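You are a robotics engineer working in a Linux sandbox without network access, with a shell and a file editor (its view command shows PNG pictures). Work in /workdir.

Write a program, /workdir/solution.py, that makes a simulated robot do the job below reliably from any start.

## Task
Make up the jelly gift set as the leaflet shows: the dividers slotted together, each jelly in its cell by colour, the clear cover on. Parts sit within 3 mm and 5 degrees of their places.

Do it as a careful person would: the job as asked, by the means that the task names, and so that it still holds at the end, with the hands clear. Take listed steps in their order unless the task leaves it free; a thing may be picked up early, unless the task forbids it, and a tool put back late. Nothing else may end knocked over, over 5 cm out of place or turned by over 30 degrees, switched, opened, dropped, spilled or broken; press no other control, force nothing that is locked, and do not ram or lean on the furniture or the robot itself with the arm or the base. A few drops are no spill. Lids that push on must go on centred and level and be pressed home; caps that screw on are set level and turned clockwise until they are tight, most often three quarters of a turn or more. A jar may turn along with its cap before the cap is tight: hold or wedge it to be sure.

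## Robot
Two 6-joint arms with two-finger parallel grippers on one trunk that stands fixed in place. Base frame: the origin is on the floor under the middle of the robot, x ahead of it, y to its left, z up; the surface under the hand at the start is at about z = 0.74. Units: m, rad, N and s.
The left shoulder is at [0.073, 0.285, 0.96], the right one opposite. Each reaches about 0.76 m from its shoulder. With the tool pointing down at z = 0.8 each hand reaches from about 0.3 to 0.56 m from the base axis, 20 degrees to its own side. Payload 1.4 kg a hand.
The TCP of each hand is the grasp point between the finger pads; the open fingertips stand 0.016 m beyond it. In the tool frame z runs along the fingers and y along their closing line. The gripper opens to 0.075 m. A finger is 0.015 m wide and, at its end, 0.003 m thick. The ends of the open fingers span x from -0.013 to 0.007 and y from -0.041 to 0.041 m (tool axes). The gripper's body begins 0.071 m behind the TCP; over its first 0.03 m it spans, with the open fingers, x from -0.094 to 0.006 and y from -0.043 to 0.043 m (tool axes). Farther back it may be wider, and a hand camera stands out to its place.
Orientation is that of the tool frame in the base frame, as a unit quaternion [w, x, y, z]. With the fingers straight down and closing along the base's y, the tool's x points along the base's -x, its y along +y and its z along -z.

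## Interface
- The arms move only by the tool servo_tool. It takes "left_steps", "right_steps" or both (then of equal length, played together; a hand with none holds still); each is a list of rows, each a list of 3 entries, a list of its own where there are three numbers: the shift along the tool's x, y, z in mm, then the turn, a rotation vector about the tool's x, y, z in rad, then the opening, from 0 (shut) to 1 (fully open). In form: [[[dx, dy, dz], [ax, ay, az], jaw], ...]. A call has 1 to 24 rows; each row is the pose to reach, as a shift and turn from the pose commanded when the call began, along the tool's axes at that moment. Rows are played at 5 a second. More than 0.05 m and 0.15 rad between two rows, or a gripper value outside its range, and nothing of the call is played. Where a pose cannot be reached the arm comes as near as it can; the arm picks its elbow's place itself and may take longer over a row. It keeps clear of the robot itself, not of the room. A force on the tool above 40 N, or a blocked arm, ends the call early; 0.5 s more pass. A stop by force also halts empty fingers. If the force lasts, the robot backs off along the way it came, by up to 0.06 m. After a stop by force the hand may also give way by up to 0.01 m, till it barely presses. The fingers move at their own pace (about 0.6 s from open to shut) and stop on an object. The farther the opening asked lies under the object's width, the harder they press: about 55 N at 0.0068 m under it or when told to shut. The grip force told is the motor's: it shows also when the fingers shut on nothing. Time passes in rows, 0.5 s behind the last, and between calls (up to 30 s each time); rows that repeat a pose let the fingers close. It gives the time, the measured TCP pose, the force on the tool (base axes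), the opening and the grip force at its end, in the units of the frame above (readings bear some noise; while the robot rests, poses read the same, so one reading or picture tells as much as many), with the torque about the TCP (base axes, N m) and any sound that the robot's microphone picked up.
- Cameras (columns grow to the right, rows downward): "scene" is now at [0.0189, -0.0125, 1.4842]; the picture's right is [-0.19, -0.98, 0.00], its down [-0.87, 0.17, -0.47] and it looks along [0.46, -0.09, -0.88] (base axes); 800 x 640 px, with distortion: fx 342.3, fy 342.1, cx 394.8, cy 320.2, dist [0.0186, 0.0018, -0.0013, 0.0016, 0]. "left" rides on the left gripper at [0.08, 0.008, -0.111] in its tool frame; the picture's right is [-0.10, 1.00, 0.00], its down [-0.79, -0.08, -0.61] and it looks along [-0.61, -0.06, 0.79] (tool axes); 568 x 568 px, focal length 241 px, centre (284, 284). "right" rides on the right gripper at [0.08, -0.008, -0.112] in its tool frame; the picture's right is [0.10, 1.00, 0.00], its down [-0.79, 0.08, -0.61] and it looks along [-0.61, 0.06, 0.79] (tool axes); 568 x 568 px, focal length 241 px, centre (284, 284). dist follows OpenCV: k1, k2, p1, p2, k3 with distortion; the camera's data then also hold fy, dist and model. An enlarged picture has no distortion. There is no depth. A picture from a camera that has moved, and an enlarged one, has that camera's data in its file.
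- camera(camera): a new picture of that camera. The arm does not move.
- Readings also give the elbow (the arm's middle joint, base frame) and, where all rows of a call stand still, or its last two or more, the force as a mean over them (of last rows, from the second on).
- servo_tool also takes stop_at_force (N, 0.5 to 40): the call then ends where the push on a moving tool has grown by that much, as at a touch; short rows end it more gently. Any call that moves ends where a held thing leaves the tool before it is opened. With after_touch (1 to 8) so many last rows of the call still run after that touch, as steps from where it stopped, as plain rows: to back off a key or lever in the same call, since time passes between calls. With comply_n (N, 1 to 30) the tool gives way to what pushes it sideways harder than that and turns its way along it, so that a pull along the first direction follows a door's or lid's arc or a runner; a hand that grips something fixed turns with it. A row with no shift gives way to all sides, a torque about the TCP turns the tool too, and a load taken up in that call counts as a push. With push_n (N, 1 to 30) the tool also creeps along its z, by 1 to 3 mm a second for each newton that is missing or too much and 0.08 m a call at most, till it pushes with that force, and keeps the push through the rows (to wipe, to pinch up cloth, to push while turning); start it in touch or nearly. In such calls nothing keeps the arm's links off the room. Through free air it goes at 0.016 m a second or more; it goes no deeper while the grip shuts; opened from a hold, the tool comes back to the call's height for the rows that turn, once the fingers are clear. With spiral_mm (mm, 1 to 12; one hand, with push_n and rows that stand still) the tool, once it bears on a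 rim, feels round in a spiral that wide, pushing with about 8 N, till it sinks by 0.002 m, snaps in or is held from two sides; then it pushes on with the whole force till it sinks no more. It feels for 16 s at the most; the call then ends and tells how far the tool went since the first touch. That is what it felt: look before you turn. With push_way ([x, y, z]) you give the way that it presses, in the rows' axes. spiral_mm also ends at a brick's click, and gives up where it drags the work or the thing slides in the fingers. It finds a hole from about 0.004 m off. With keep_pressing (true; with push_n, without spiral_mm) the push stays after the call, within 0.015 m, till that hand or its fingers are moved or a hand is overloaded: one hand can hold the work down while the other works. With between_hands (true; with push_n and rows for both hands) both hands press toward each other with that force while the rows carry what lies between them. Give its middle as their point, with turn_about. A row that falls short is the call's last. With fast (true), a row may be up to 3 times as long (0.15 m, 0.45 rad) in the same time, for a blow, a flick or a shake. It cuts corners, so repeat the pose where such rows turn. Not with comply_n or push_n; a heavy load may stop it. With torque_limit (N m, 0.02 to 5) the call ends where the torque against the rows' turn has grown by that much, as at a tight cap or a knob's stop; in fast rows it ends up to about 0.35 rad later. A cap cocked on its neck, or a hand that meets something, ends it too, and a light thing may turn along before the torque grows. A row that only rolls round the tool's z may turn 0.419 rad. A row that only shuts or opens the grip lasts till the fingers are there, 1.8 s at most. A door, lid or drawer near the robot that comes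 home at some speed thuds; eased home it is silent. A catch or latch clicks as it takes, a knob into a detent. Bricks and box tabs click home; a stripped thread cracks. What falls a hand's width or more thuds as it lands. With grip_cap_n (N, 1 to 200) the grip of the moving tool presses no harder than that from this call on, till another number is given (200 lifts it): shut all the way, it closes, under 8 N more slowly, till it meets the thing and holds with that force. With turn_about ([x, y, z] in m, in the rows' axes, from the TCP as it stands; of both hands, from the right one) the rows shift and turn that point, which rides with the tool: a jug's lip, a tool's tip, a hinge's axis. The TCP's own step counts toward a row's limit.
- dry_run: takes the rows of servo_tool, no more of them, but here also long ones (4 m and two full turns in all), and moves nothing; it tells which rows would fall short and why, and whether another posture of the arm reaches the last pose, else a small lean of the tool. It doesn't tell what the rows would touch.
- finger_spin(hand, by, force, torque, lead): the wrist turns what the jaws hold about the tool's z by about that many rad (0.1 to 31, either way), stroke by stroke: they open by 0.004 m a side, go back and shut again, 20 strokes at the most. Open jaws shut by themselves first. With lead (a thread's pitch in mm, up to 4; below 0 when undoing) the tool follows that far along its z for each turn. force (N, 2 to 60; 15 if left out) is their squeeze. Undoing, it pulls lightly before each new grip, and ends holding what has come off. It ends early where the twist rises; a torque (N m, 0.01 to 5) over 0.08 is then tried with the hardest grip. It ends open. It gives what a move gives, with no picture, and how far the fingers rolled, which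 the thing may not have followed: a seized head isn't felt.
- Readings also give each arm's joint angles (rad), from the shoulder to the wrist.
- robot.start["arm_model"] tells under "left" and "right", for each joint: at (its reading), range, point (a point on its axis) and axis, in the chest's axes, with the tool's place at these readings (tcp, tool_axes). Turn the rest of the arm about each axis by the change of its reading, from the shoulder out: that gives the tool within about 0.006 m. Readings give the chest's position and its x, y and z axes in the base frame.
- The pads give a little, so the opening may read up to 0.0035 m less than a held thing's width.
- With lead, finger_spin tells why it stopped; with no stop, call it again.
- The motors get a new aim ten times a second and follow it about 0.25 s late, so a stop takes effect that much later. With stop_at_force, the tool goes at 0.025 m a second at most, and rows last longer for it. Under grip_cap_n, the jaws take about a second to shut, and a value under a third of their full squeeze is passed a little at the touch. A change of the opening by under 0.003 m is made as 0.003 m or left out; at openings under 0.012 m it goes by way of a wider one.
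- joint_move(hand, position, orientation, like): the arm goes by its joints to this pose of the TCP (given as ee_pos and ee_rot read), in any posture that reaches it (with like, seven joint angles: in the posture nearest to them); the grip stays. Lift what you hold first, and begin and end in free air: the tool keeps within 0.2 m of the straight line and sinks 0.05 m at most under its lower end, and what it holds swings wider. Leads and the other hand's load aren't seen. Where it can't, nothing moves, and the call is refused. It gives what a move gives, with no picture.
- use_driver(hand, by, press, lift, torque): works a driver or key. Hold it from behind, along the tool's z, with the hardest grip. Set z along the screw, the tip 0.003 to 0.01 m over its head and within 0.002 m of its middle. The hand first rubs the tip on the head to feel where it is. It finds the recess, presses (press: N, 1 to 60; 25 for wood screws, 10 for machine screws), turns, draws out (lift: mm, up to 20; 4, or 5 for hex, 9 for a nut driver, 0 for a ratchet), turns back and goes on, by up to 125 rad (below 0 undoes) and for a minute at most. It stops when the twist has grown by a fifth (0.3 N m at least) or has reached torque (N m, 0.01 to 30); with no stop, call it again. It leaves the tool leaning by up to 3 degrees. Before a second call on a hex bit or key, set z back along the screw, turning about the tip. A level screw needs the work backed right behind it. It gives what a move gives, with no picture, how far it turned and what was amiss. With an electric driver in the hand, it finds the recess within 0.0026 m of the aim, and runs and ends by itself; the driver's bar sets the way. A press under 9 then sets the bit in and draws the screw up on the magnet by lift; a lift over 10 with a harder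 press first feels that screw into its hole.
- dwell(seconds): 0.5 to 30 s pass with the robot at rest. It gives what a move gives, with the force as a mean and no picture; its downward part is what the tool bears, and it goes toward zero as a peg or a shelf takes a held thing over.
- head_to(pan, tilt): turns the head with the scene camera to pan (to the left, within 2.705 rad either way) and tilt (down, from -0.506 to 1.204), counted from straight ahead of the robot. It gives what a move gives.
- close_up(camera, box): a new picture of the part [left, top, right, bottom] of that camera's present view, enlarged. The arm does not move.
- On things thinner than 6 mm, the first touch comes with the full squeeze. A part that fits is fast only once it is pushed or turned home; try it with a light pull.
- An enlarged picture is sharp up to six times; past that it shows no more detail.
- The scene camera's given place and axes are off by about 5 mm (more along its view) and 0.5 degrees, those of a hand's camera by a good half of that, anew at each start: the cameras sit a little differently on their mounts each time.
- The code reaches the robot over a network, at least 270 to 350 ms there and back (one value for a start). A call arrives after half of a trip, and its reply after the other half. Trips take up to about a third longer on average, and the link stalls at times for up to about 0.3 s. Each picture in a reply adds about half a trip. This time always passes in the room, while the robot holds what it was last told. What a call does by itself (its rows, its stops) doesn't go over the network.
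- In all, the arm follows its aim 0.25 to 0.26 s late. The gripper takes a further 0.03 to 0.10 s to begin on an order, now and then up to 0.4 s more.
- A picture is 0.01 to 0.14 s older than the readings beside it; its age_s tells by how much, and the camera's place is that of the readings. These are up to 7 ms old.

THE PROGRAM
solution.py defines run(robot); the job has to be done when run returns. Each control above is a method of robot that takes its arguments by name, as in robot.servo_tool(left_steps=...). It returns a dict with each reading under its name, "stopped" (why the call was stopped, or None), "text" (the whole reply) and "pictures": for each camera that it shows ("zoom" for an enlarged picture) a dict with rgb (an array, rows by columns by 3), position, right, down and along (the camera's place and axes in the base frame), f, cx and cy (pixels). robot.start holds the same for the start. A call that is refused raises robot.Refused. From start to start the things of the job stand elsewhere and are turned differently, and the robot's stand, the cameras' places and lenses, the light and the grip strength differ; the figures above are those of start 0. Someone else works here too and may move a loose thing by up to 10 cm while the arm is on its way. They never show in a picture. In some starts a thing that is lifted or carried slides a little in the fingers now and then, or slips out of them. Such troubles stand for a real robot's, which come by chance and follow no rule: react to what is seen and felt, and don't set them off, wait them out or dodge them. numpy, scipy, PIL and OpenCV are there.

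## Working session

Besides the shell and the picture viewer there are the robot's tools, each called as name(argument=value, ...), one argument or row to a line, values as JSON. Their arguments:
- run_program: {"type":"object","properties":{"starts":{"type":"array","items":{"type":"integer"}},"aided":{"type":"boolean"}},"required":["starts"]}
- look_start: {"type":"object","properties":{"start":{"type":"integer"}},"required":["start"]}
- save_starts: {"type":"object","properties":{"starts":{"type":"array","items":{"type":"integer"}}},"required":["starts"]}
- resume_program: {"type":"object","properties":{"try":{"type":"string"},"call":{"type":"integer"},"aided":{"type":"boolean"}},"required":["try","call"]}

Start 0 reads:
time: 0.0
left_ee_pos: [0.2731, 0.0192, 0.9592]
left_ee_rot: [0.002, 0.002, 1.0, -0.001]
left_contact_force: [-0.7, 0.1, -0.4]
left_torque: [-0.03, -0.02, 0.02]
left_width: 0.075
left_grip_force: 0.0
left_joint angles: [0.831, 0.419, 0.0, 1.398, 1.321, 1.573, 0.827]
left_elbow: [0.1462, 0.206, 1.2009]
right_ee_pos: [0.3632, -0.2787, 0.9591]
right_ee_rot: [0.002, 0.0, 1.0, 0.002]
right_contact_force: [-0.2, -0.3, -0.3]
right_torque: [0.0, -0.02, -0.01]
right_width: 0.075
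right_grip_force: 0.0
right_joint angles: [0.059, 0.288, 0.0, 1.576, 1.274, 1.567, 0.059]
right_elbow: [0.1551, -0.2941, 1.2131]
chest position: [0.0001, 0.0, 0.96]
chest axes: [[1.0, -0.0004, 0.0], [0.0004, 1.0, 0.0], [0.0, 0.0, 1.0]]
head pan, tilt: [-0.19, 1.08]
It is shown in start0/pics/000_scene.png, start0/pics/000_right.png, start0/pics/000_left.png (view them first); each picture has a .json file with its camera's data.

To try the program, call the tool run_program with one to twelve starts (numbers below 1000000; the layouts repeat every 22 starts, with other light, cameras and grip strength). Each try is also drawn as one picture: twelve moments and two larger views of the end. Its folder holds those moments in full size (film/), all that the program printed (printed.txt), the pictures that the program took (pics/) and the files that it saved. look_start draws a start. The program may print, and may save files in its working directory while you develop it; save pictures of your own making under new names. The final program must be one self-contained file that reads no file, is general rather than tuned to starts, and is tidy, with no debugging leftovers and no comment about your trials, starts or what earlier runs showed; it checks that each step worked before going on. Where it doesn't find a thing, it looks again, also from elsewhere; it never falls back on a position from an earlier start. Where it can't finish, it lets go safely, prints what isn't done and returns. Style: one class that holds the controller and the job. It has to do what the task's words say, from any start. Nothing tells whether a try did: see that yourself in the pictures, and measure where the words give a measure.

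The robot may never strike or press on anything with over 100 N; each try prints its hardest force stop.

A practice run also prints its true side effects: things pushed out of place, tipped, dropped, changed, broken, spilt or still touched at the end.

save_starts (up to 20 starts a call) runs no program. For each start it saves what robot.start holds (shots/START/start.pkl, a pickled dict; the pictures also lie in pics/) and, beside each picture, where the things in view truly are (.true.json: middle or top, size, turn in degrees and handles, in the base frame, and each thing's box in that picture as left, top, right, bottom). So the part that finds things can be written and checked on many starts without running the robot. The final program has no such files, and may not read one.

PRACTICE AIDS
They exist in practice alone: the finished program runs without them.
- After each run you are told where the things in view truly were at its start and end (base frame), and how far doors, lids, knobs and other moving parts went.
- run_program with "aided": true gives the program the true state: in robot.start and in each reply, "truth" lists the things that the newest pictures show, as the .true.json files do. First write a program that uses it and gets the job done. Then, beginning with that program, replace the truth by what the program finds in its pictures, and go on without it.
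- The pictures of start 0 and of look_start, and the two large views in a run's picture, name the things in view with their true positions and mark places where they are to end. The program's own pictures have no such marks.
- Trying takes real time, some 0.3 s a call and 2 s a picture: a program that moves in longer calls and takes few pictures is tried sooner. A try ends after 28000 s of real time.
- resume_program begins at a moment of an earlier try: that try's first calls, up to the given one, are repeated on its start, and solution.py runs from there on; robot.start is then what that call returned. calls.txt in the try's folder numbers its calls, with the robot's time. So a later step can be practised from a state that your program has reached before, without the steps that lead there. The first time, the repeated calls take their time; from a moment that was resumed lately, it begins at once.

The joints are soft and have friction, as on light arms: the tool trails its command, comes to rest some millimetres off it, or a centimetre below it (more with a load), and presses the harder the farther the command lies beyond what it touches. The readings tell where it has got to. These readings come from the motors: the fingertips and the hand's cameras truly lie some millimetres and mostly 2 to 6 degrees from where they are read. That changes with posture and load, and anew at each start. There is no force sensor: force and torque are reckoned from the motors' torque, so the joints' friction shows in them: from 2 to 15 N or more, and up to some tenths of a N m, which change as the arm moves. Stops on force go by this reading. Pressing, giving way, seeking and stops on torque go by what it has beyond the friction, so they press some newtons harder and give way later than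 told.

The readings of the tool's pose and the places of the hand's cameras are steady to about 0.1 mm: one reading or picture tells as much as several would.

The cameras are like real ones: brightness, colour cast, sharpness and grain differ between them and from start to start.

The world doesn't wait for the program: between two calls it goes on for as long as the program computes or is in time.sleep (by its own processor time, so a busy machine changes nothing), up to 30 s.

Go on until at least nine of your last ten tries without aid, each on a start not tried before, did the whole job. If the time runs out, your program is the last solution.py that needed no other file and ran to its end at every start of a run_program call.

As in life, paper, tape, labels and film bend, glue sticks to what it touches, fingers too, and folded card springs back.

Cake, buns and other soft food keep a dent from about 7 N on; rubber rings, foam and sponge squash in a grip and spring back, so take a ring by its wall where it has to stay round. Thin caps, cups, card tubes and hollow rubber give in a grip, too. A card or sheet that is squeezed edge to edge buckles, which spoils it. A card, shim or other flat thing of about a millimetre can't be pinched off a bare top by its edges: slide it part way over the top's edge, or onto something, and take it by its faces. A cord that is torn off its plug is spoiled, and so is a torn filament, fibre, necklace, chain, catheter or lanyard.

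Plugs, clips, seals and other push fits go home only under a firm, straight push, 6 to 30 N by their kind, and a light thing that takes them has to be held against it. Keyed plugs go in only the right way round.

```bash
cd /workdir; ls -laR . | head -60; cat start0/pics/*.json; nproc; free -g; python3 -c "import numpy, scipy, cv2, PIL; print(numpy.__version__, scipy.__version__, cv2.__version__, PIL.__version__)"; python3 --version; pip list 2>/dev/null
```

```text
.:
total 16
drwxr-xr-x  4 agent agent 4096 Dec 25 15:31 .
drwxr-xr-x 22 root  root  4096 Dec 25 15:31 ..
drwxr-xr-x  2 agent agent 4096 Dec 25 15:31 pics
drwxr-xr-x  3 agent agent 4096 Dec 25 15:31 start0

./pics:
total 8
drwxr-xr-x 2 agent agent 4096 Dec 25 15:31 .
drwxr-xr-x 4 agent agent 4096 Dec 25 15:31 ..

./start0:
total 12
drwxr-xr-x 3 agent agent 4096 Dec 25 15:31 .
drwxr-xr-x 4 agent agent 4096 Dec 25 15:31 ..
drwxr-xr-x 2 agent agent 4096 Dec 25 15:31 pics

./start0/pics:
total 1552
drwxr-xr-x 2 agent agent   4096 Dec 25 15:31 .
drwxr-xr-x 3 agent agent   4096 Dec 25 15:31 ..
-rw-r--r-- 1 agent agent    198 Jan  1  1970 000_left.json
-rw-r--r-- 1 agent agent 444176 Jan  1  1970 000_left.png
-rw-r--r-- 1 agent agent    198 Jan  1  1970 000_right.json
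-rw-r--r-- 1 agent agent 418103 Jan  1  1970 000_right.png
-rw-r--r-- 1 agent agent    278 Jan  1  1970 000_scene.json
-rw-r--r-- 1 agent agent 700121 Jan  1  1970 000_scene.png
{"position": [0.1929, 0.028, 1.0702], "right": [0.1008, 0.9949, -0.001], "down": [0.7844, -0.0788, 0.6153], "along": [0.6121, -0.0628, -0.7883], "f": 240.6, "cx": 284.0, "cy": 284.0, "age_s": 0.038}{"position": [0.2831, -0.2866, 1.0709], "right": [-0.0977, 0.9952, 0.0043], "down": [0.7851, 0.0744, 0.6148], "along": [0.6116, 0.0635, -0.7886], "f": 240.6, "cx": 284.0, "cy": 284.0, "age_s": 0.02}{"position": [0.0189, -0.0125, 1.4842], "right": [-0.1898, -0.9818, 0.0], "down": [-0.8663, 0.1675, -0.4707], "along": [0.4621, -0.0893, -0.8823], "f": 342.3, "cx": 394.8, "cy": 320.2, "fy": 342.1, "dist": [0.0186, 0.0018, -0.0013, 0.0016, 0], "model": "radial", "age_s": 0.023}2
               total        used        free      shared  buff/cache   available
Mem:               3           0           3           0           0           3
Swap:              0           0           0
2.3.5 1.16.1 4.12.0 12.3.0
Python 3.13.15
```

View /workdir/start0/pics/000_scene.png

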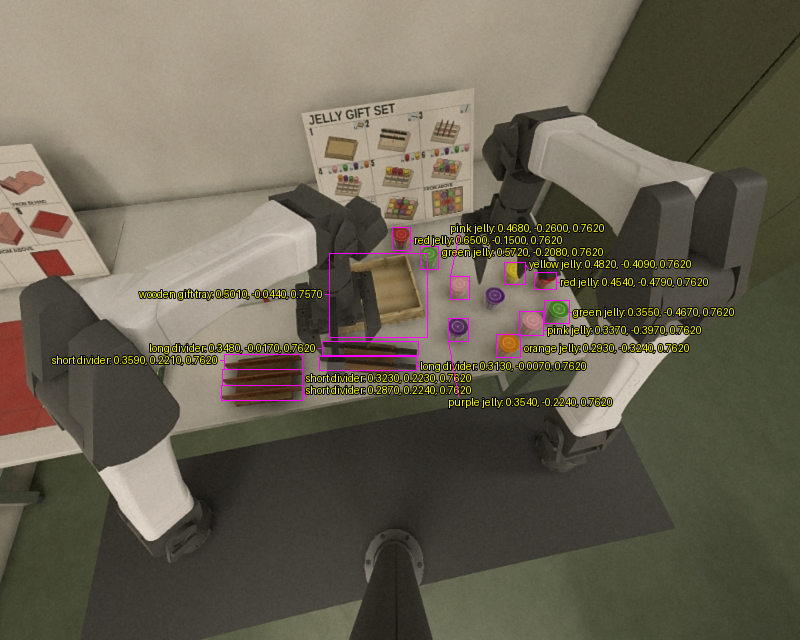

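View /workdir/start0/pics/000_right.png

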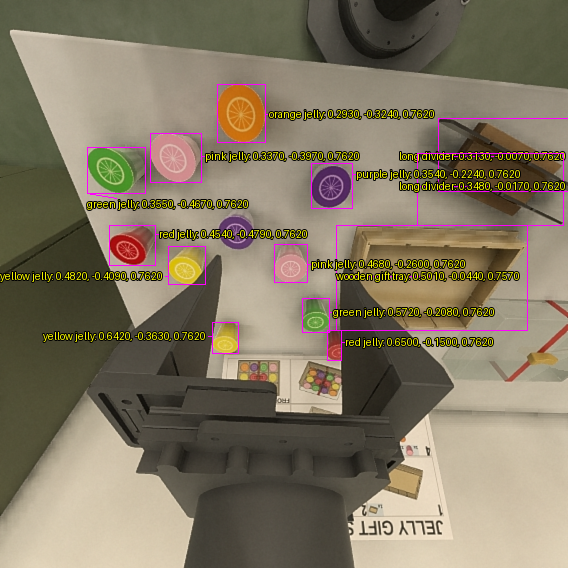

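View /workdir/start0/pics/000_left.png

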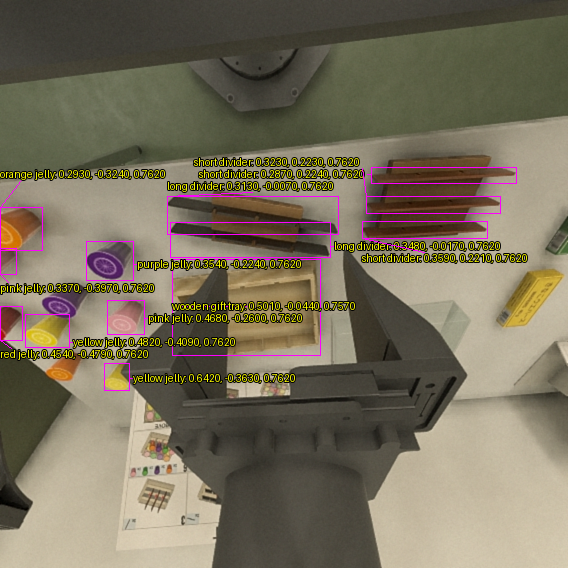

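save_starts(
  starts=[0,1,2,3,4,5,6,7,8,9,10,11,12,13,14,15,16,17,18,19],
)

```text
shots/0: start.pkl, pics/000_scene.true.json, pics/000_right.true.json, pics/000_left.true.json
shots/1: start.pkl, pics/000_scene.true.json, pics/000_right.true.json, pics/000_left.true.json
shots/2: start.pkl, pics/000_scene.true.json, pics/000_right.true.json, pics/000_left.true.json
shots/3: start.pkl, pics/000_scene.true.json, pics/000_right.true.json, pics/000_left.true.json
shots/4: start.pkl, pics/000_scene.true.json, pics/000_right.true.json, pics/000_left.true.json
shots/5: start.pkl, pics/000_scene.true.json, pics/000_right.true.json, pics/000_left.true.json
shots/6: start.pkl, pics/000_scene.true.json, pics/000_right.true.json, pics/000_left.true.json
shots/7: start.pkl, pics/000_scene.true.json, pics/000_right.true.json, pics/000_left.true.json
shots/8: start.pkl, pics/000_scene.true.json, pics/000_right.true.json, pics/000_left.true.json
shots/9: start.pkl, pics/000_scene.true.json, pics/000_right.true.json, pics/000_left.true.json
shots/10: start.pkl, pics/000_scene.true.json, pics/000_right.true.json, pics/000_left.true.json
shots/11: start.pkl, pics/000_scene.true.json, pics/000_right.true.json, pics/000_left.true.json
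shots/12: start.pkl, pics/000_scene.true.json, pics/000_right.true.json, pics/000_left.true.json
shots/13: start.pkl, pics/000_scene.true.json, pics/000_right.true.json, pics/000_left.true.json
shots/14: start.pkl, pics/000_scene.true.json, pics/000_right.true.json, pics/000_left.true.json
shots/15: start.pkl, pics/000_scene.true.json, pics/000_right.true.json, pics/000_left.true.json
shots/16: start.pkl, pics/000_scene.true.json, pics/000_right.true.json, pics/000_left.true.json
shots/17: start.pkl, pics/000_scene.true.json, pics/000_right.true.json, pics/000_left.true.json
shots/18: start.pkl, pics/000_scene.true.json, pics/000_right.true.json, pics/000_left.true.json
shots/19: start.pkl, pics/000_scene.true.json, pics/000_right.true.json, pics/000_left.true.json
```

save_starts(
  starts=[20,21,22,23],
)

```text
shots/20: start.pkl, pics/000_scene.true.json, pics/000_right.true.json, pics/000_left.true.json
shots/21: start.pkl, pics/000_scene.true.json, pics/000_right.true.json, pics/000_left.true.json
shots/22: start.pkl, pics/000_scene.true.json, pics/000_right.true.json, pics/000_left.true.json
shots/23: start.pkl, pics/000_scene.true.json, pics/000_right.true.json, pics/000_left.true.json
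```

```bash
cd /workdir; ls shots/0 shots/0/pics; cat shots/0/pics/000_scene.true.json; echo; python3 -c "
import pickle
s=pickle.load(open('shots/0/start.pkl','rb'))
for k,v in s.items():
    if k=='pictures':
        for c,p in v.items(): print(c,{a:(b.shape if hasattr(b,'shape') and a=='rgb' else b) for a,b in p.items()})
    else: print(k,':',v)
"
```

```text
shots/0:
pics
start.pkl

shots/0/pics:
000_left.json
000_left.png
000_left.true.json
000_right.json
000_right.png
000_right.true.json
000_scene.json
000_scene.png
000_scene.true.json
{"time_s": 0.0, "things": [{"name": "wooden gift tray", "centre": [0.501, -0.044, 0.757], "size": [0.239, 0.185, 0.034], "yaw": -88.0, "tilt": 0, "foot_top_z": [0.74, 0.774], "box": [329, 253, 427, 337]}, {"name": "long divider", "centre": [0.313, -0.007, 0.762], "size": [0.218, 0.003, 0.028], "yaw": -106.0, "tilt": 0, "foot_top_z": [0.748, 0.776], "box": [319, 356, 416, 370]}, {"name": "long divider", "centre": [0.348, -0.017, 0.762], "size": [0.218, 0.003, 0.028], "yaw": -106.0, "tilt": 0, "foot_top_z": [0.748, 0.776], "box": [322, 341, 418, 355]}, {"name": "short divider", "centre": [0.287, 0.224, 0.762], "size": [0.164, 0.003, 0.028], "yaw": -93.0, "tilt": 0, "foot_top_z": [0.748, 0.776], "box": [221, 385, 302, 400]}, {"name": "short divider", "centre": [0.323, 0.223, 0.762], "size": [0.164, 0.003, 0.028], "yaw": -93.0, "tilt": 0, "foot_top_z": [0.748, 0.776], "box": [222, 369, 302, 385]}, {"name": "short divider", "centre": [0.359, 0.221, 0.762], "size": [0.164, 0.003, 0.028], "yaw": -93.0, "tilt": 0, "foot_top_z": [0.748, 0.776], "box": [224, 354, 302, 369]}, {"name": "orange jelly", "centre": [0.293, -0.324, 0.762], "size": [0.045, 0.045, 0.044], "yaw": -162.0, "tilt": 0, "foot_top_z": [0.74, 0.784], "box": [496, 334, 520,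 357]}, {"name": "purple jelly", "centre": [0.354, -0.224, 0.762], "size": [0.045, 0.045, 0.044], "yaw": -70.0, "tilt": 0, "foot_top_z": [0.74, 0.784], "box": [448, 318, 468, 341]}, {"name": "green jelly", "centre": [0.572, -0.208, 0.762], "size": [0.045, 0.045, 0.044], "yaw": -87.0, "tilt": 0, "foot_top_z": [0.74, 0.784], "box": [420, 246, 438, 269]}, {"name": "pink jelly", "centre": [0.337, -0.397, 0.762], "size": [0.045, 0.045, 0.044], "yaw": -96.0, "tilt": 0, "foot_top_z": [0.74, 0.784], "box": [519, 311, 543, 335]}, {"name": "yellow jelly", "centre": [0.642, -0.363, 0.762], "size": [0.045, 0.045, 0.044], "yaw": -149.0, "tilt": 0, "foot_top_z": [0.74, 0.784]}, {"name": "red jelly", "centre": [0.65, -0.15, 0.762], "size": [0.045, 0.045, 0.044], "yaw": -72.0, "tilt": 0, "foot_top_z": [0.74, 0.784], "box": [392, 227, 410, 250]}, {"name": "red jelly", "centre": [0.454, -0.479, 0.762], "size": [0.045, 0.045, 0.044], "yaw": -89.0, "tilt": 0, "foot_top_z": [0.74, 0.784], "box": [534, 272, 556, 289]}, {"name": "yellow jelly", "centre": [0.482, -0.409, 0.762], "size": [0.045, 0.045, 0.044], "yaw": -88.0, "tilt": 0, "foot_top_z": [0.74, 0.784], "box": [504, 262, 525, 284]}, {"name": "pink jelly", "centre": [0.468, -0.26, 0.762], "size": [0.045, 0.045, 0.044], "yaw": -85.0, "tilt": 0, "foot_top_z": [0.74, 0.784], "box": [450, 276, 469, 299]}, {"name": "green jelly", "centre": [0.355, -0.467, 0.762], "size": [0.045, 0.045, 0.044], "yaw": 99.0, "tilt": 0, "foot_top_z": [0.74, 0.784], "box": [544, 300, 569, 323]}]}
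stopped : None
text : time: 0.0
left_ee_pos: [0.2731, 0.0192, 0.9592]
left_ee_rot: [0.002, 0.002, 1.0, -0.001]
left_contact_force: [-0.7, 0.1, -0.4]
left_torque: [-0.03, -0.02, 0.02]
left_width: 0.075
left_grip_force: 0.0
left_joint angles: [0.831, 0.419, 0.0, 1.398, 1.321, 1.573, 0.827]
left_elbow: [0.1462, 0.206, 1.2009]
right_ee_pos: [0.3632, -0.2787, 0.9591]
right_ee_rot: [0.002, 0.0, 1.0, 0.002]
right_contact_force: [-0.2, -0.3, -0.3]
right_torque: [0.0, -0.02, -0.01]
right_width: 0.075
right_grip_force: 0.0
right_joint angles: [0.059, 0.288, 0.0, 1.576, 1.274, 1.567, 0.059]
right_elbow: [0.1551, -0.2941, 1.2131]
chest position: [0.0001, 0.0, 0.96]
chest axes: [[1.0, -0.0004, 0.0], [0.0004, 1.0, 0.0], [0.0, 0.0, 1.0]]
head pan, tilt: [-0.19, 1.08]
time : 0.0
left_ee_pos : [0.2731, 0.0192, 0.9592]
left_ee_rot : [0.002, 0.002, 1.0, -0.001]
left_contact_force : [-0.7, 0.1, -0.4]
left_torque : [-0.03, -0.02, 0.02]
left_width : 0.075
left_grip_force : 0.0
left_joint angles : [0.831, 0.419, 0.0, 1.398, 1.321, 1.573, 0.827]
left_elbow : [0.1462, 0.206, 1.2009]
right_ee_pos : [0.3632, -0.2787, 0.9591]
right_ee_rot : [0.002, 0.0, 1.0, 0.002]
right_contact_force : [-0.2, -0.3, -0.3]
right_torque : [0.0, -0.02, -0.01]
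right_width : 0.075
right_grip_force : 0.0
right_joint angles : [0.059, 0.288, 0.0, 1.576, 1.274, 1.567, 0.059]
right_elbow : [0.1551, -0.2941, 1.2131]
chest position : [0.0001, 0.0, 0.96]
chest axes : [[1.0, -0.0004, 0.0], [0.0004, 1.0, 0.0], [0.0, 0.0, 1.0]]
head pan, tilt : [-0.19, 1.08]
scene {'position': array([ 0.0189, -0.0125,  1.4842]), 'right': array([-0.1898, -0.9818,  0.    ]), 'down': array([-0.8663,  0.1675, -0.4707]), 'along': array([ 0.4621, -0.0893, -0.8823]), 'f': 342.3, 'cx': 394.8, 'cy': 320.2, 'fy': 342.1, 'dist': array([ 0.0186,  0.0018, -0.0013,  0.0016,  0.    ]), 'model': 'radial', 'age_s': 0.023, 'rgb': (640, 800, 3)}
right {'position': array([ 0.2831, -0.2866,  1.0709]), 'right': array([-0.0977,  0.9952,  0.0043]), 'down': array([0.7851, 0.0744, 0.6148]), 'along': array([ 0.6116,  0.0635, -0.7886]), 'f': 240.6, 'cx': 284.0, 'cy': 284.0, 'age_s': 0.02, 'rgb': (568, 568, 3)}
left {'position': array([0.1929, 0.028 , 1.0702]), 'right': array([ 0.1008,  0.9949, -0.001 ]), 'down': array([ 0.7844, -0.0788,  0.6153]), 'along': array([ 0.6121, -0.0628, -0.7883]), 'f': 240.6, 'cx': 284.0, 'cy': 284.0, 'age_s': 0.038, 'rgb': (568, 568, 3)}
arm_model : {'left': {'at': [0.8299, 0.41958, 0.0, 1.39714, 1.32069, 1.57219, 0.82694], 'range': [[-2.58309, 3.01942], [-1.53589, 2.05949], [0.0, 0.0], [0.03491, 3.05433], [-1.53589, 1.53589], [0.03491, 3.10669], [-2.05949, 2.05949]], 'point': [[0.06, 0.3, -0.0409], [0.0735, 0.2852, 0.0], [0.0735, 0.2852, 0.0], [0.1461, 0.2059, 0.2411], [0.3163, 0.0197, 0.2396], [0.3432, -0.0096, 0.1658], [0.3167, 0.0194, 0.1303]], 'axis': [[0.0, 0.0, -1.0], [0.7379, 0.6749, 0.0], [0.0, 0.0, 0.0], [0.7379, 0.6749, 0.0], [0.7379, 0.6749, 0.0], [0.6749, -0.7379, 0.0042], [-0.0039, 0.0022, 1.0]], 'slides': [False, False, False, False, False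, False, False], 'tcp': [0.2732, 0.0193, -0.0008], 'tool_axes': [[-1.0, 0.003, -0.0039], [0.003, 1.0, -0.0022], [0.0039, -0.0022, -1.0]]}, 'right': {'at': [0.06021, 0.28868, 0.0, 1.57568, 1.27392, 1.56731, 0.05934], 'range': [[-2.58309, 3.01942], [-1.53589, 2.05949], [0.0, 0.0], [0.03491, 3.05433], [-1.53589, 1.53589], [0.03491, 3.10669], [-2.05949, 2.05949]], 'point': [[0.06, -0.3, -0.0409], [0.08, -0.2988, 0.0], [0.08, -0.2988, 0.0], [0.155, -0.2942, 0.2531], [0.4064, -0.2791, 0.2396], [0.4461, -0.2767, 0.1657], [0.4068, -0.279, 0.1303]], 'axis': [[0.0, 0.0, 1.0], [-0.0602, 0.9982, 0.0], [0.0, 0.0, 0.0], [-0.0602, 0.9982, 0.0], [-0.0602, 0.9982, 0.0], [-0.9982, -0.0602, -0.0032], [0.003, 0.0037, -1.0]], 'slides': [False, False, False, False, False, False, False], 'tcp': [0.3632, -0.2785, -0.0008], 'tool_axes': [[-1.0, -0.0008, -0.003], [-0.0008, 1.0, 0.0037], [0.003, 0.0037, -1.0]]}}
```

```bash
cd /workdir; mkdir -p v; python3 -c "
import pickle, numpy as np
from PIL import Image
for g in range(4):
    ims=[]
    for i in range(g*6,g*6+6):
        s=pickle.load(open(f'shots/{i}/start.pkl','rb'))
        ims.append(s['pictures']['scene']['rgb'][60:480,100:720])
        print(i,s['head pan, tilt'],s['left_ee_pos'],s['right_ee_pos'],s['chest position'],s['pictures']['scene']['position'])
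    Image.fromarray(np.vstack([np.hstack(ims[:3]),np.hstack(ims[3:])])).save(f'v/m{g}.png')
"
```

```text
0 [-0.19, 1.08] [0.2731, 0.0192, 0.9592] [0.3632, -0.2787, 0.9591] [0.0001, 0.0, 0.96] [ 0.0189 -0.0125  1.4842]
1 [-0.059, 1.018] [0.2731, 0.0229, 0.9591] [0.2858, -0.2724, 0.959] [-0.0002, -0.0, 0.9599] [ 0.0243 -0.0042  1.4886]
2 [-0.079, 1.051] [0.2738, 0.0195, 0.9589] [0.3314, -0.2146, 0.9856] [-0.0001, 0.0001, 0.9599] [ 0.022  -0.0054  1.4862]
3 [-0.026, 1.012] [0.2696, 0.0423, 0.9591] [0.3261, -0.2227, 0.9593] [0.0002, 0.0001, 0.9598] [ 0.0247 -0.0018  1.4889]
4 [-0.131, 1.025] [0.2697, 0.0443, 0.9595] [0.3039, -0.2535, 0.9591] [0.0001, 0.0001, 0.9603] [ 0.0233 -0.0091  1.488 ]
5 [-0.229, 1.068] [0.2739, 0.0025, 0.9606] [0.3198, -0.3614, 0.9601] [-0.0, 0.0002, 0.9601] [ 0.0193 -0.0152  1.4851]
6 [-0.127, 1.038] [0.2727, 0.0228, 0.96] [0.3662, -0.3233, 0.9603] [0.0, 0.0003, 0.9598] [ 0.0225 -0.0088  1.4871]
7 [-0.131, 1.065] [0.2714, 0.0359, 0.959] [0.2883, -0.2701, 0.9588] [0.0, -0.0, 0.96] [ 0.0207 -0.0088  1.4853]
8 [-0.248, 1.058] [0.2739, 0.0072, 0.9603] [0.174, -0.5346, 1.0075] [0.0001, 0.0, 0.9599] [ 0.0196 -0.0166  1.4857]
9 [-0.187, 1.075] [0.3051, 0.3796, 0.9574] [0.3515, -0.3785, 0.9592] [0.0001, -0.0001, 0.96] [ 0.0193 -0.0124  1.4846]
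10 [-0.187, 1.047] [0.2722, 0.0134, 0.9825] [0.3441, -0.2982, 0.9872] [-0.0001, -0.0, 0.96] [ 0.0212 -0.0127  1.4864]
11 [-0.047, 1.023] [0.2741, 0.0077, 0.96] [0.3052, -0.2949, 1.0217] [-0.0001, -0.0001, 0.9601] [ 0.024  -0.0033  1.4881]
12 [-0.173, 1.054] [0.3028, 0.385, 0.9575] [0.2989, -0.2587, 0.9591] [-0.0001, -0.0, 0.96] [ 0.0209 -0.0116  1.486 ]
13 [-0.154, 1.054] [0.2709, 0.0407, 0.9606] [0.2435, -0.597, 0.9604] [-0.0001, -0.0001, 0.96] [ 0.0212 -0.0104  1.486 ]
14 [-0.265, 1.063] [0.2729, -0.0151, 0.9591] [0.3112, -0.4003, 1.0261] [-0.0001, -0.0, 0.9601] [ 0.0191 -0.0176  1.4855]
15 [-0.103, 1.044] [0.2707, 0.0415, 0.9997] [0.2676, -0.5808, 0.9592] [-0.0001, 0.0001, 0.96] [ 0.0222 -0.0071  1.4866]
16 [-0.197, 1.031] [0.2733, 0.0149, 0.9915] [0.2097, -0.5073, 1.0158] [-0.0002, -0.0, 0.9602] [ 0.0222 -0.0137  1.4876]
17 [-0.319, 1.065] [0.2703, -0.0362, 0.9595] [0.2658, -0.3737, 0.9999] [-0.0001, 0.0, 0.9602] [ 0.0178 -0.0211  1.4854]
18 [0.058, 1.096] [0.2717, 0.0319, 0.9592] [0.2282, -0.5006, 0.995] [-0.0001, 0.0, 0.9599] [0.0189 0.0037 1.4832]
19 [-0.211, 1.114] [0.2724, 0.0265, 0.959] [0.3723, -0.3016, 0.9594] [-0.0, -0.0001, 0.9599] [ 0.0162 -0.0134  1.4821]
20 [-0.091, 0.942] [0.3242, 0.0789, 0.9595] [0.2309, -0.4922, 0.9782] [-0.0001, 0.0001, 0.9599] [ 0.0289 -0.0068  1.4941]
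21 [-0.134, 1.035] [0.2692, 0.0511, 0.9602] [0.298, -0.259, 0.9601] [0.0, 0.0001, 0.96] [ 0.023  -0.0093  1.4866]
22 [-0.173, 1.066] [0.2725, 0.0239, 0.9591] [0.3028, -0.2534, 0.9592] [0.0002, -0.0001, 0.96] [ 0.0201 -0.0116  1.4851]
23 [-0.068, 1.016] [0.2734, 0.017, 0.9811] [0.2901, -0.2678, 0.9592] [0.0001, -0.0001, 0.9598] [ 0.0244 -0.0048  1.4886]
```

View /workdir/v/m0.png

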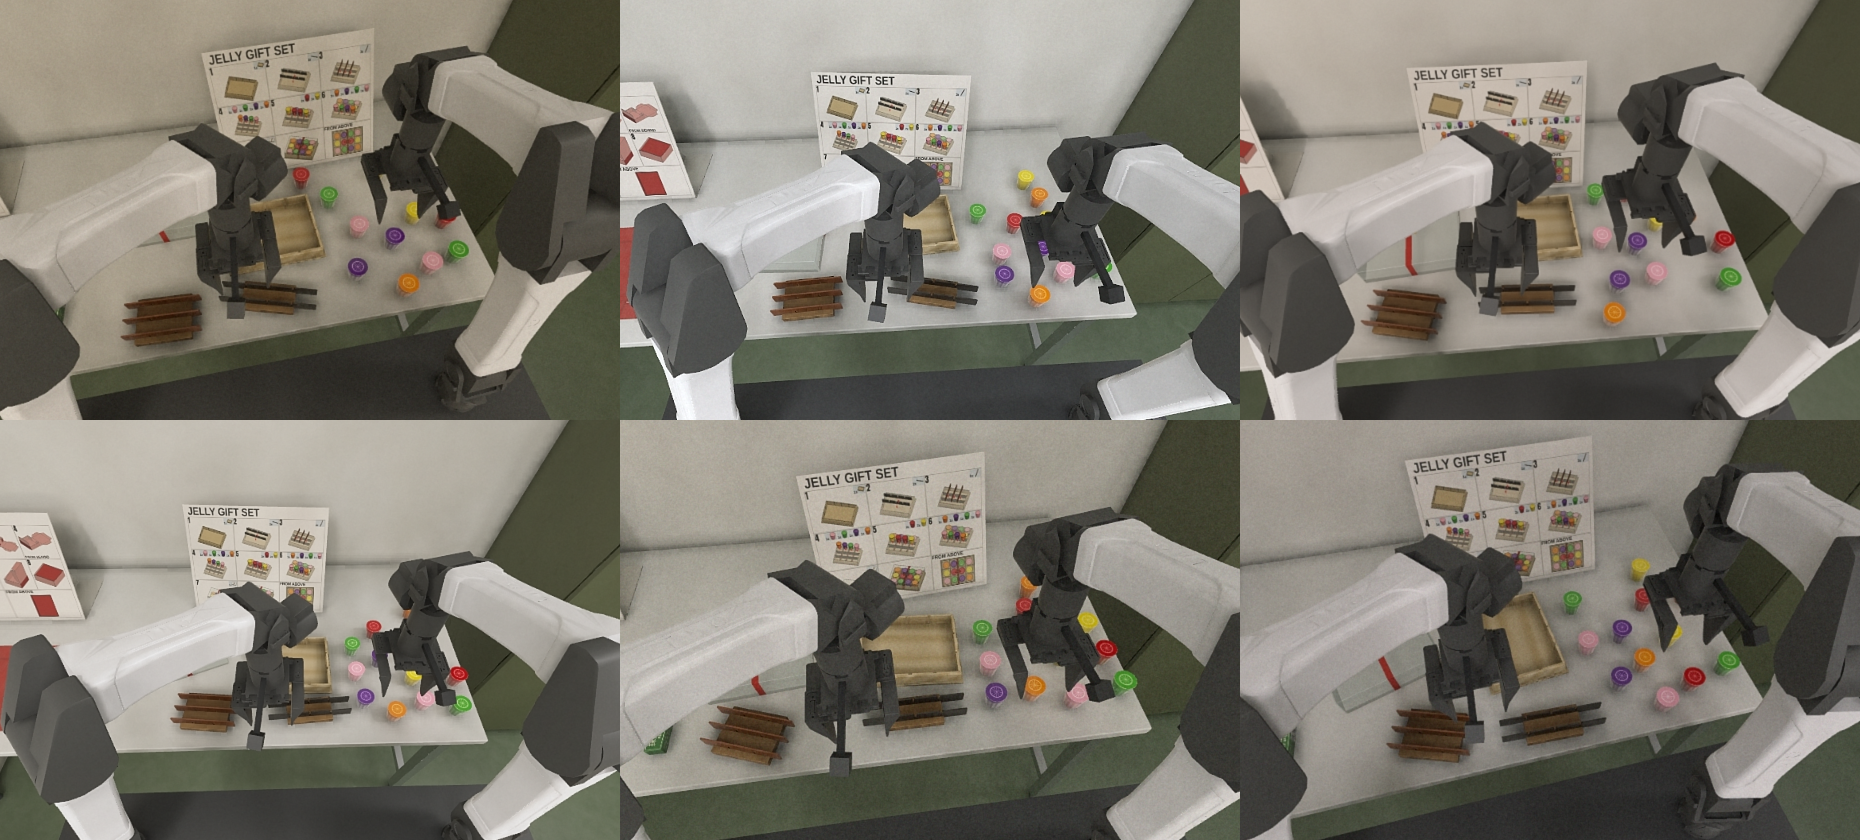

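View /workdir/v/m1.png

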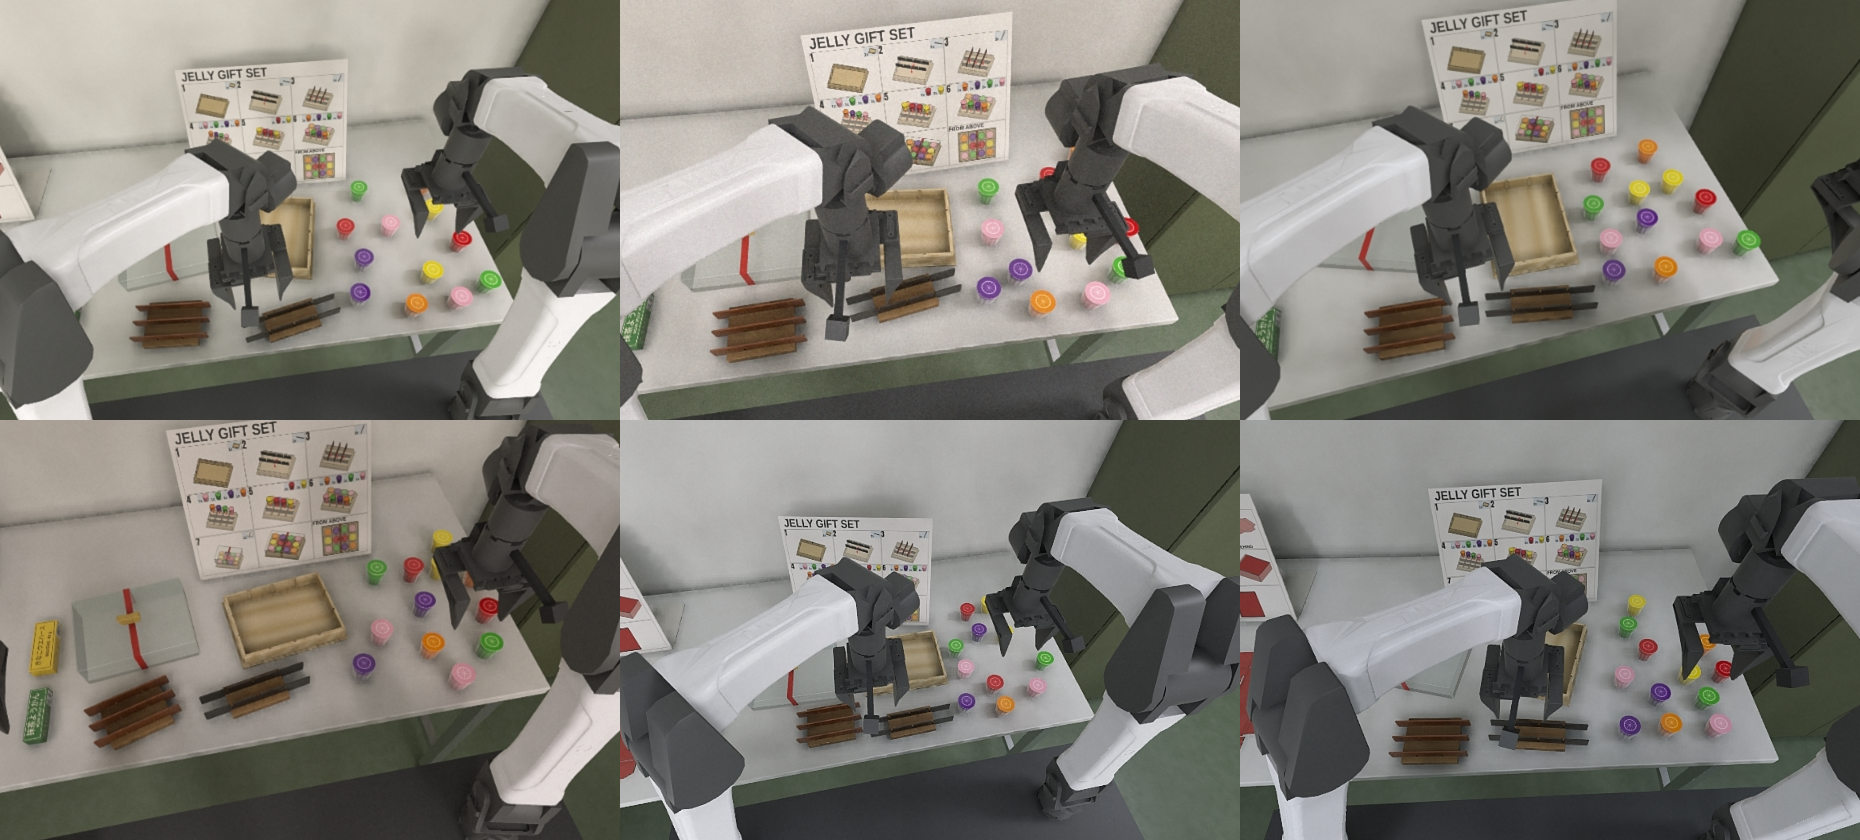

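```bash
cd /workdir; python3 -c "
import json, numpy as np, collections
D=collections.defaultdict(list)
for i in range(24):
    seen={}
    for c in ('scene','left','right'):
        t=json.load(open(f'shots/{i}/pics/000_{c}.true.json'))
        for th in t['things']:
            seen[(th['name'],tuple(th['centre']))]=th
    print(i,[(k[0][:6],k[1][:2],v['yaw']) for k,v in seen.items() if 'jelly' not in k[0]], sum('jelly' in k[0] for k in seen))
    for k,v in seen.items(): D[k[0]].append(v)
for k,v in D.items():
    c=np.array([x['centre'] for x in v]); print(k,len(v),c.min(0),c.max(0),v[0]['size'],set(tuple(x['size']) for x in v),set(tuple(x['foot_top_z']) for x in v), {a:b for a,b in v[0].items() if a not in ('name','centre','size','box','foot_top_z')})
"
```

```text
0 [('wooden', (0.501, -0.044), -88.0), ('long d', (0.313, -0.007), -106.0), ('long d', (0.348, -0.017), -106.0), ('short ', (0.287, 0.224), -93.0), ('short ', (0.323, 0.223), -93.0), ('short ', (0.359, 0.221), -93.0)] 10
1 [('wooden', (0.585, -0.025), -86.0), ('long d', (0.362, -0.061), -103.0), ('long d', (0.397, -0.069), -103.0), ('short ', (0.346, 0.237), -87.0), ('short ', (0.382, 0.239), -87.0), ('short ', (0.417, 0.241), -87.0)] 10
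2 [('wooden', (0.542, -0.038), -88.0), ('long d', (0.331, -0.014), -93.0), ('long d', (0.367, -0.016), -93.0), ('short ', (0.299, 0.263), -102.0), ('short ', (0.334, 0.256), -102.0), ('short ', (0.369, 0.249), -102.0)] 10
3 [('wooden', (0.537, 0.004), -90.0), ('long d', (0.371, -0.047), -86.0), ('long d', (0.407, -0.045), -86.0), ('short ', (0.356, 0.231), -95.0), ('short ', (0.392, 0.228), -95.0), ('short ', (0.428, 0.224), -95.0)] 10
4 [('wooden', (0.555, -0.066), -94.0), ('long d', (0.375, -0.059), -90.0), ('long d', (0.411, -0.059), -90.0), ('short ', (0.351, 0.293), -109.0), ('short ', (0.385, 0.281), -109.0), ('short ', (0.419, 0.269), -109.0)] 10
5 [('wooden', (0.535, -0.097), -175.0), ('long d', (0.288, -0.128), -92.0), ('long d', (0.324, -0.129), -92.0), ('short ', (0.306, 0.128), -109.0), ('short ', (0.34, 0.116), -109.0), ('short ', (0.374, 0.105), -109.0)] 10
6 [('wooden', (0.541, -0.028), 169.0), ('long d', (0.29, -0.037), -79.0), ('long d', (0.325, -0.03), -79.0), ('short ', (0.299, 0.234), -94.0), ('short ', (0.335, 0.231), -94.0), ('short ', (0.37, 0.228), -94.0)] 10
7 [('wooden', (0.518, -0.04), -95.0), ('long d', (0.338, -0.04), -80.0), ('long d', (0.373, -0.034), -80.0), ('short ', (0.291, 0.232), -88.0), ('short ', (0.327, 0.233), -88.0), ('short ', (0.363, 0.235), -88.0)] 10
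8 [('wooden', (0.509, -0.125), -3.0), ('long d', (0.295, -0.104), -100.0), ('long d', (0.331, -0.11), -100.0), ('short ', (0.291, 0.151), -94.0), ('short ', (0.327, 0.148), -94.0), ('short ', (0.363, 0.146), -94.0)] 10
9 [('wooden', (0.565, -0.095), -82.0), ('long d', (0.376, -0.012), -79.0), ('long d', (0.411, -0.006), -79.0), ('short ', (0.361, 0.219), -73.0), ('short ', (0.395, 0.229), -73.0), ('short ', (0.429, 0.24), -73.0)] 10
10 [('wooden', (0.509, -0.066), -90.0), ('long d', (0.3, -0.058), -88.0), ('long d', (0.336, -0.057), -88.0), ('short ', (0.315, 0.152), -90.0), ('short ', (0.351, 0.152), -90.0), ('short ', (0.387, 0.153), -90.0)] 10
11 [('wooden', (0.536, -0.053), -18.0), ('long d', (0.304, -0.025), -96.0), ('long d', (0.34, -0.029), -96.0), ('short ', (0.283, 0.21), -92.0), ('short ', (0.319, 0.209), -92.0), ('short ', (0.355, 0.208), -92.0)] 10
12 [('wooden', (0.524, -0.079), -93.0), ('long d', (0.316, -0.011), -75.0), ('long d', (0.351, -0.001), -75.0), ('short ', (0.279, 0.246), -92.0), ('short ', (0.315, 0.245), -92.0), ('short ', (0.351, 0.244), -92.0)] 10
13 [('wooden', (0.633, -0.082), 90.0), ('long d', (0.42, -0.053), -116.0), ('long d', (0.452, -0.068), -116.0), ('short ', (0.349, 0.166), -76.0), ('short ', (0.384, 0.175), -76.0), ('short ', (0.419, 0.184), -76.0)] 10
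14 [('wooden', (0.537, -0.103), -90.0), ('long d', (0.308, -0.03), -69.0), ('long d', (0.341, -0.017), -69.0), ('short ', (0.322, 0.207), -88.0), ('short ', (0.358, 0.209), -88.0), ('short ', (0.394, 0.21), -88.0)] 10
15 [('wooden', (0.491, -0.043), -93.0), ('long d', (0.312, -0.037), -89.0), ('long d', (0.348, -0.036), -89.0), ('short ', (0.287, 0.269), -84.0), ('short ', (0.323, 0.273), -84.0), ('short ', (0.359, 0.277), -84.0)] 10
16 [('wooden', (0.602, -0.032), -84.0), ('long d', (0.332, -0.036), -88.0), ('long d', (0.368, -0.034), -88.0), ('short ', (0.365, 0.178), -87.0), ('short ', (0.401, 0.18), -87.0), ('short ', (0.437, 0.182), -87.0)] 10
17 [('wooden', (0.52, -0.135), -83.0), ('long d', (0.338, -0.05), -96.0), ('long d', (0.374, -0.054), -96.0), ('short ', (0.286, 0.167), -94.0), ('short ', (0.322, 0.165), -94.0), ('short ', (0.358, 0.162), -94.0)] 10
18 [('wooden', (0.551, -0.011), -94.0), ('long d', (0.354, -0.042), -99.0), ('long d', (0.39, -0.048), -99.0), ('short ', (0.348, 0.253), -81.0), ('short ', (0.383, 0.258), -81.0), ('short ', (0.419, 0.264), -81.0)] 10
19 [('wooden', (0.488, -0.059), -83.0), ('long d', (0.267, -0.043), -111.0), ('long d', (0.301, -0.056), -111.0), ('short ', (0.247, 0.238), -107.0), ('short ', (0.282, 0.227), -107.0), ('short ', (0.316, 0.217), -107.0)] 10
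20 [('wooden', (0.533, 0.014), -93.0), ('long d', (0.312, -0.032), -106.0), ('long d', (0.346, -0.041), -106.0), ('short ', (0.295, 0.307), -94.0), ('short ', (0.331, 0.304), -94.0), ('short ', (0.367, 0.301), -94.0)] 10
21 [('wooden', (0.488, -0.037), -85.0), ('long d', (0.298, -0.066), -82.0), ('long d', (0.334, -0.061), -82.0), ('short ', (0.301, 0.213), -84.0), ('short ', (0.337, 0.217), -84.0), ('short ', (0.373, 0.22), -84.0)] 10
22 [('wooden', (0.501, -0.044), -88.0), ('long d', (0.313, -0.007), -106.0), ('long d', (0.348, -0.017), -106.0), ('short ', (0.287, 0.224), -93.0), ('short ', (0.323, 0.223), -93.0), ('short ', (0.359, 0.221), -93.0)] 10
23 [('wooden', (0.585, -0.025), -86.0), ('long d', (0.362, -0.061), -103.0), ('long d', (0.397, -0.069), -103.0), ('short ', (0.346, 0.237), -87.0), ('short ', (0.382, 0.239), -87.0), ('short ', (0.417, 0.241), -87.0)] 10
wooden gift tray 24 [ 0.488 -0.135  0.757] [0.633 0.014 0.757] [0.239, 0.185, 0.034] {(0.239, 0.185, 0.034)} {(0.74, 0.774)} {'yaw': -88.0, 'tilt': 0}
long divider 48 [ 0.267 -0.129  0.762] [ 0.452 -0.001  0.762] [0.218, 0.003, 0.028] {(0.218, 0.003, 0.028)} {(0.748, 0.776)} {'yaw': -106.0, 'tilt': 0}
short divider 72 [0.247 0.105 0.762] [0.437 0.307 0.762] [0.164, 0.003, 0.028] {(0.164, 0.003, 0.028)} {(0.748, 0.776)} {'yaw': -93.0, 'tilt': 0}
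orange jelly 24 [ 0.287 -0.422  0.762] [ 0.423 -0.198  0.762] [0.045, 0.045, 0.044] {(0.045, 0.045, 0.044)} {(0.74, 0.784)} {'yaw': -162.0, 'tilt': 0}
purple jelly 25 [ 0.299 -0.333  0.762] [ 0.415 -0.193  0.762] [0.045, 0.045, 0.044] {(0.045, 0.045, 0.044)} {(0.74, 0.784)} {'yaw': -70.0, 'tilt': 0}
green jelly 48 [ 0.264 -0.554  0.762] [ 0.701 -0.113  0.762] [0.045, 0.045, 0.044] {(0.045, 0.045, 0.044)} {(0.74, 0.784)} {'yaw': -87.0, 'tilt': 0}
pink jelly 48 [ 0.259 -0.499  0.762] [ 0.544 -0.182  0.762] [0.045, 0.045, 0.044] {(0.045, 0.045, 0.044)} {(0.74, 0.784)} {'yaw': -96.0, 'tilt': 0}
yellow jelly 47 [ 0.348 -0.521  0.762] [ 0.724 -0.287  0.762] [0.045, 0.045, 0.044] {(0.045, 0.045, 0.044)} {(0.74, 0.784)} {'yaw': -149.0, 'tilt': 0}
red jelly 48 [ 0.33  -0.595  0.762] [ 0.748 -0.15   0.762] [0.045, 0.045, 0.044] {(0.045, 0.045, 0.044)} {(0.74, 0.784)} {'yaw': -72.0, 'tilt': 0}
```

look_start(
  start=9,
)

```text
time: 0.0
left_ee_pos: [0.3051, 0.3796, 0.9574]
left_ee_rot: [-0.002, -0.001, 1.0, 0.003]
left_contact_force: [0.0, 0.5, 0.3]
left_torque: [0.01, 0.01, 0.01]
left_width: 0.075
left_grip_force: 0.0
left_joint angles: [-0.265, 0.11, 0.0, 1.799, 1.234, 1.578, -0.264]
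left_elbow: [0.108, 0.313, 1.2219]
right_ee_pos: [0.3515, -0.3785, 0.9592]
right_ee_rot: [0.001, -0.001, 1.0, 0.001]
right_contact_force: [0.2, -0.4, -0.7]
right_torque: [0.01, 0.01, 0.03]
right_width: 0.075
right_grip_force: 0.1
right_joint angles: [-0.23, 0.278, 0.0, 1.59, 1.272, 1.569, -0.232]
right_elbow: [0.1499, -0.321, 1.2142]
chest position: [0.0001, -0.0001, 0.96]
chest axes: [[1.0, -0.0004, 0.0], [0.0004, 1.0, 0.0], [0.0, 0.0, 1.0]]
head pan, tilt: [-0.187, 1.075]
pictures: runs/003_start9/pics/000_scene.png, runs/003_start9/pics/000_right.png, runs/003_start9/pics/000_left.png
```

View /workdir/runs/003_start9/pics/000_scene.png

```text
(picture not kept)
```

```bash
cd /workdir; cat > solution.py <<'EOF'
import numpy as np, pickle
from scipy.spatial.transform import Rotation as Rot
def qR(q): return Rot.from_quat([q[1],q[2],q[3],q[0]]).as_matrix()
DOWN=np.diag([-1.,1,-1])
def run(robot):
    st=robot.start
    log=[]
    def show(r):
        print(r['text']); print({k:v for k,v in r.items() if k not in('text','pictures')}.keys()); log.append(r); return r
    for box in ([260,40,480,230],[400,150,470,206],[270,75,345,135],[335,75,410,135],[395,65,470,125],[275,120,350,180],[340,115,415,175],[405,110,480,170],[285,165,360,225],[350,155,425,215],[315,205,455,317],[165,205,305,317],[175,300,295,396],[295,285,415,381],[440,160,620,340]):
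        show(robot.close_up(camera='scene',box=box))
    rows=[[[0,0,-5*i],[0,0,0],1] for i in range(1,11)]
    show(robot.servo_tool(left_steps=rows,right_steps=rows))
    show(robot.dry_run(right_steps=[[[-400,-200,100],[0,0,0],1]]))
    show(robot.camera(camera='left'))
    show(robot.dwell(seconds=1))
    pickle.dump(log,open('log.pkl','wb'))
EOF
```

```text
(no output)
```

run_program(
  starts=[9],
  aided=true,
)

```text
start 9: the program ran to its end; ended at 14 s after 19 calls; force stops 0; side effects: none; picture: runs/004_start9/film.png
truly, at the start (base frame, m): wooden gift tray middle [0.565, -0.095, 0.757], turned -82.0 degrees; long divider middle [0.376, -0.012, 0.762], turned -79.0 degrees; long divider middle [0.411, -0.006, 0.762], turned -79.0 degrees; short divider middle [0.361, 0.219, 0.762], turned -73.0 degrees; short divider middle [0.395, 0.229, 0.762], turned -73.0 degrees; short divider middle [0.429, 0.24, 0.762], turned -73.0 degrees; orange jelly middle [0.423, -0.383, 0.762], turned -96.0 degrees; purple jelly middle [0.401, -0.23, 0.762], turned -94.0 degrees; green jelly middle [0.642, -0.327, 0.762], turned -6.0 degrees; pink jelly middle [0.341, -0.416, 0.762], turned -76.0 degrees; yellow jelly middle [0.704, -0.508, 0.762], turned -125.0 degrees; red jelly middle [0.633, -0.412, 0.762], turned 88.0 degrees; red jelly middle [0.488, -0.533, 0.762], turned 22.0 degrees; yellow jelly middle [0.628, -0.477, 0.762], turned -93.0 degrees; pink jelly middle [0.476, -0.29, 0.762], turned -76.0 degrees; green jelly middle [0.4, -0.499, 0.762], turned -110.0 degrees
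truly, at the end (base frame, m): wooden gift tray middle [0.565, -0.095, 0.757], turned -82.0 degrees; long divider middle [0.376, -0.012, 0.762], turned -79.0 degrees; long divider middle [0.411, -0.006, 0.762], turned -79.0 degrees; short divider middle [0.361, 0.219, 0.762], turned -73.0 degrees; short divider middle [0.395, 0.229, 0.762], turned -73.0 degrees; short divider middle [0.429, 0.24, 0.762], turned -73.0 degrees; orange jelly middle [0.423, -0.383, 0.762], turned -96.0 degrees; purple jelly middle [0.401, -0.23, 0.762], turned -94.0 degrees; green jelly middle [0.642, -0.327, 0.762], turned -6.0 degrees; pink jelly middle [0.341, -0.416, 0.762], turned -76.0 degrees; yellow jelly middle [0.704, -0.508, 0.762], turned -125.0 degrees; red jelly middle [0.633, -0.412, 0.762], turned 88.0 degrees; red jelly middle [0.488, -0.533, 0.762], turned 22.0 degrees; yellow jelly middle [0.628, -0.477, 0.762], turned -93.0 degrees; pink jelly middle [0.476, -0.29, 0.762], turned -76.0 degrees; green jelly middle [0.4, -0.499, 0.762], turned -110.0 degrees
3]
right_ee_rot: [0.002, -0.001, 1.0, 0.001]
right_contact_force: [-2.6, 0.4, -1.6]
right_torque: [-0.02, -0.03, -0.01]
right_width: 0.075
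right_grip_force: 0.1
right_joint angles: [-0.23, 0.284, 0.0, 1.382, 1.473, 1.569, -0.232]
right_elbow: [0.152, -0.3209, 1.213]
left joints allow a turn about the tool's z of: [1.745, -2.443]
right joints allow a turn about the tool's z of: [2.443, -1.92]
chest position: [0.0001, -0.0001, 0.96]
chest axes: [[1.0, 0.0, 0.0], [0.0, 1.0, 0.0], [0.0, 0.0, 1.0]]
head pan, tilt: [-0.187, 1.075]
dict_keys(['stopped', 'time', 'left_ee_pos', 'left_ee_rot', 'left_contact_force', 'left_torque', 'left_width', 'left_grip_force', 'left_joint angles', 'left_elbow', 'right_ee_pos', 'right_ee_rot', 'right_contact_force', 'right_torque', 'right_width', 'right_grip_force', 'right_joint angles', 'right_elbow', "left joints allow a turn about the tool's z of", "right joints allow a turn about the tool's z of", 'chest position', 'chest axes', 'head pan, tilt', 'truth'])
right hand would fall short: row 1 (row 1: joint 4 at its end (1 is at the shoulder); short by 0.388 m and 0.0 rad; no clear posture reaches the last pose from here)
dict_keys(['stopped', 'right hand would fall short', 'truth'])
taken
dict_keys(['stopped', 'taken', 'truth'])
time: 13.5
left_ee_pos: [0.3055, 0.3799, 1.0078]
left_ee_rot: [0.0, -0.002, 1.0, 0.004]
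left_contact_force: [-0.8, -0.2, -1.5]
left_mean force: [-1.16, -0.23, -0.74]
left_torque: [0.01, 0.01, -0.01]
left_width: 0.075
left_grip_force: 0.0
left_joint angles: [-0.265, 0.112, 0.0, 1.599, 1.431, 1.578, -0.262]
left_elbow: [0.1071, 0.313, 1.222]
right_ee_pos: [0.3516, -0.3782, 1.0094]
right_ee_rot: [0.003, 0.0, 1.0, 0.001]
right_contact_force: [-2.4, 0.2, -0.7]
right_mean force: [-1.72, 0.63, -0.91]
right_torque: [-0.02, -0.01, 0.02]
right_width: 0.075
right_grip_force: 0.0
right_joint angles: [-0.23, 0.284, 0.0, 1.382, 1.471, 1.569, -0.232]
right_elbow: [0.152, -0.3209, 1.213]
chest position: [0.0001, -0.0001, 0.96]
chest axes: [[1.0, 0.0, 0.0], [0.0, 1.0, 0.0], [0.0, 0.0, 1.0]]
head pan, tilt: [-0.187, 1.075]
dict_keys(['stopped', 'time', 'left_ee_pos', 'left_ee_rot', 'left_contact_force', 'left_mean force', 'left_torque', 'left_width', 'left_grip_force', 'left_joint angles', 'left_elbow', 'right_ee_pos', 'right_ee_rot', 'right_contact_force', 'right_mean force', 'right_torque', 'right_width', 'right_grip_force', 'right_joint angles', 'right_elbow', 'chest position', 'chest axes', 'head pan, tilt', 'truth'])
```

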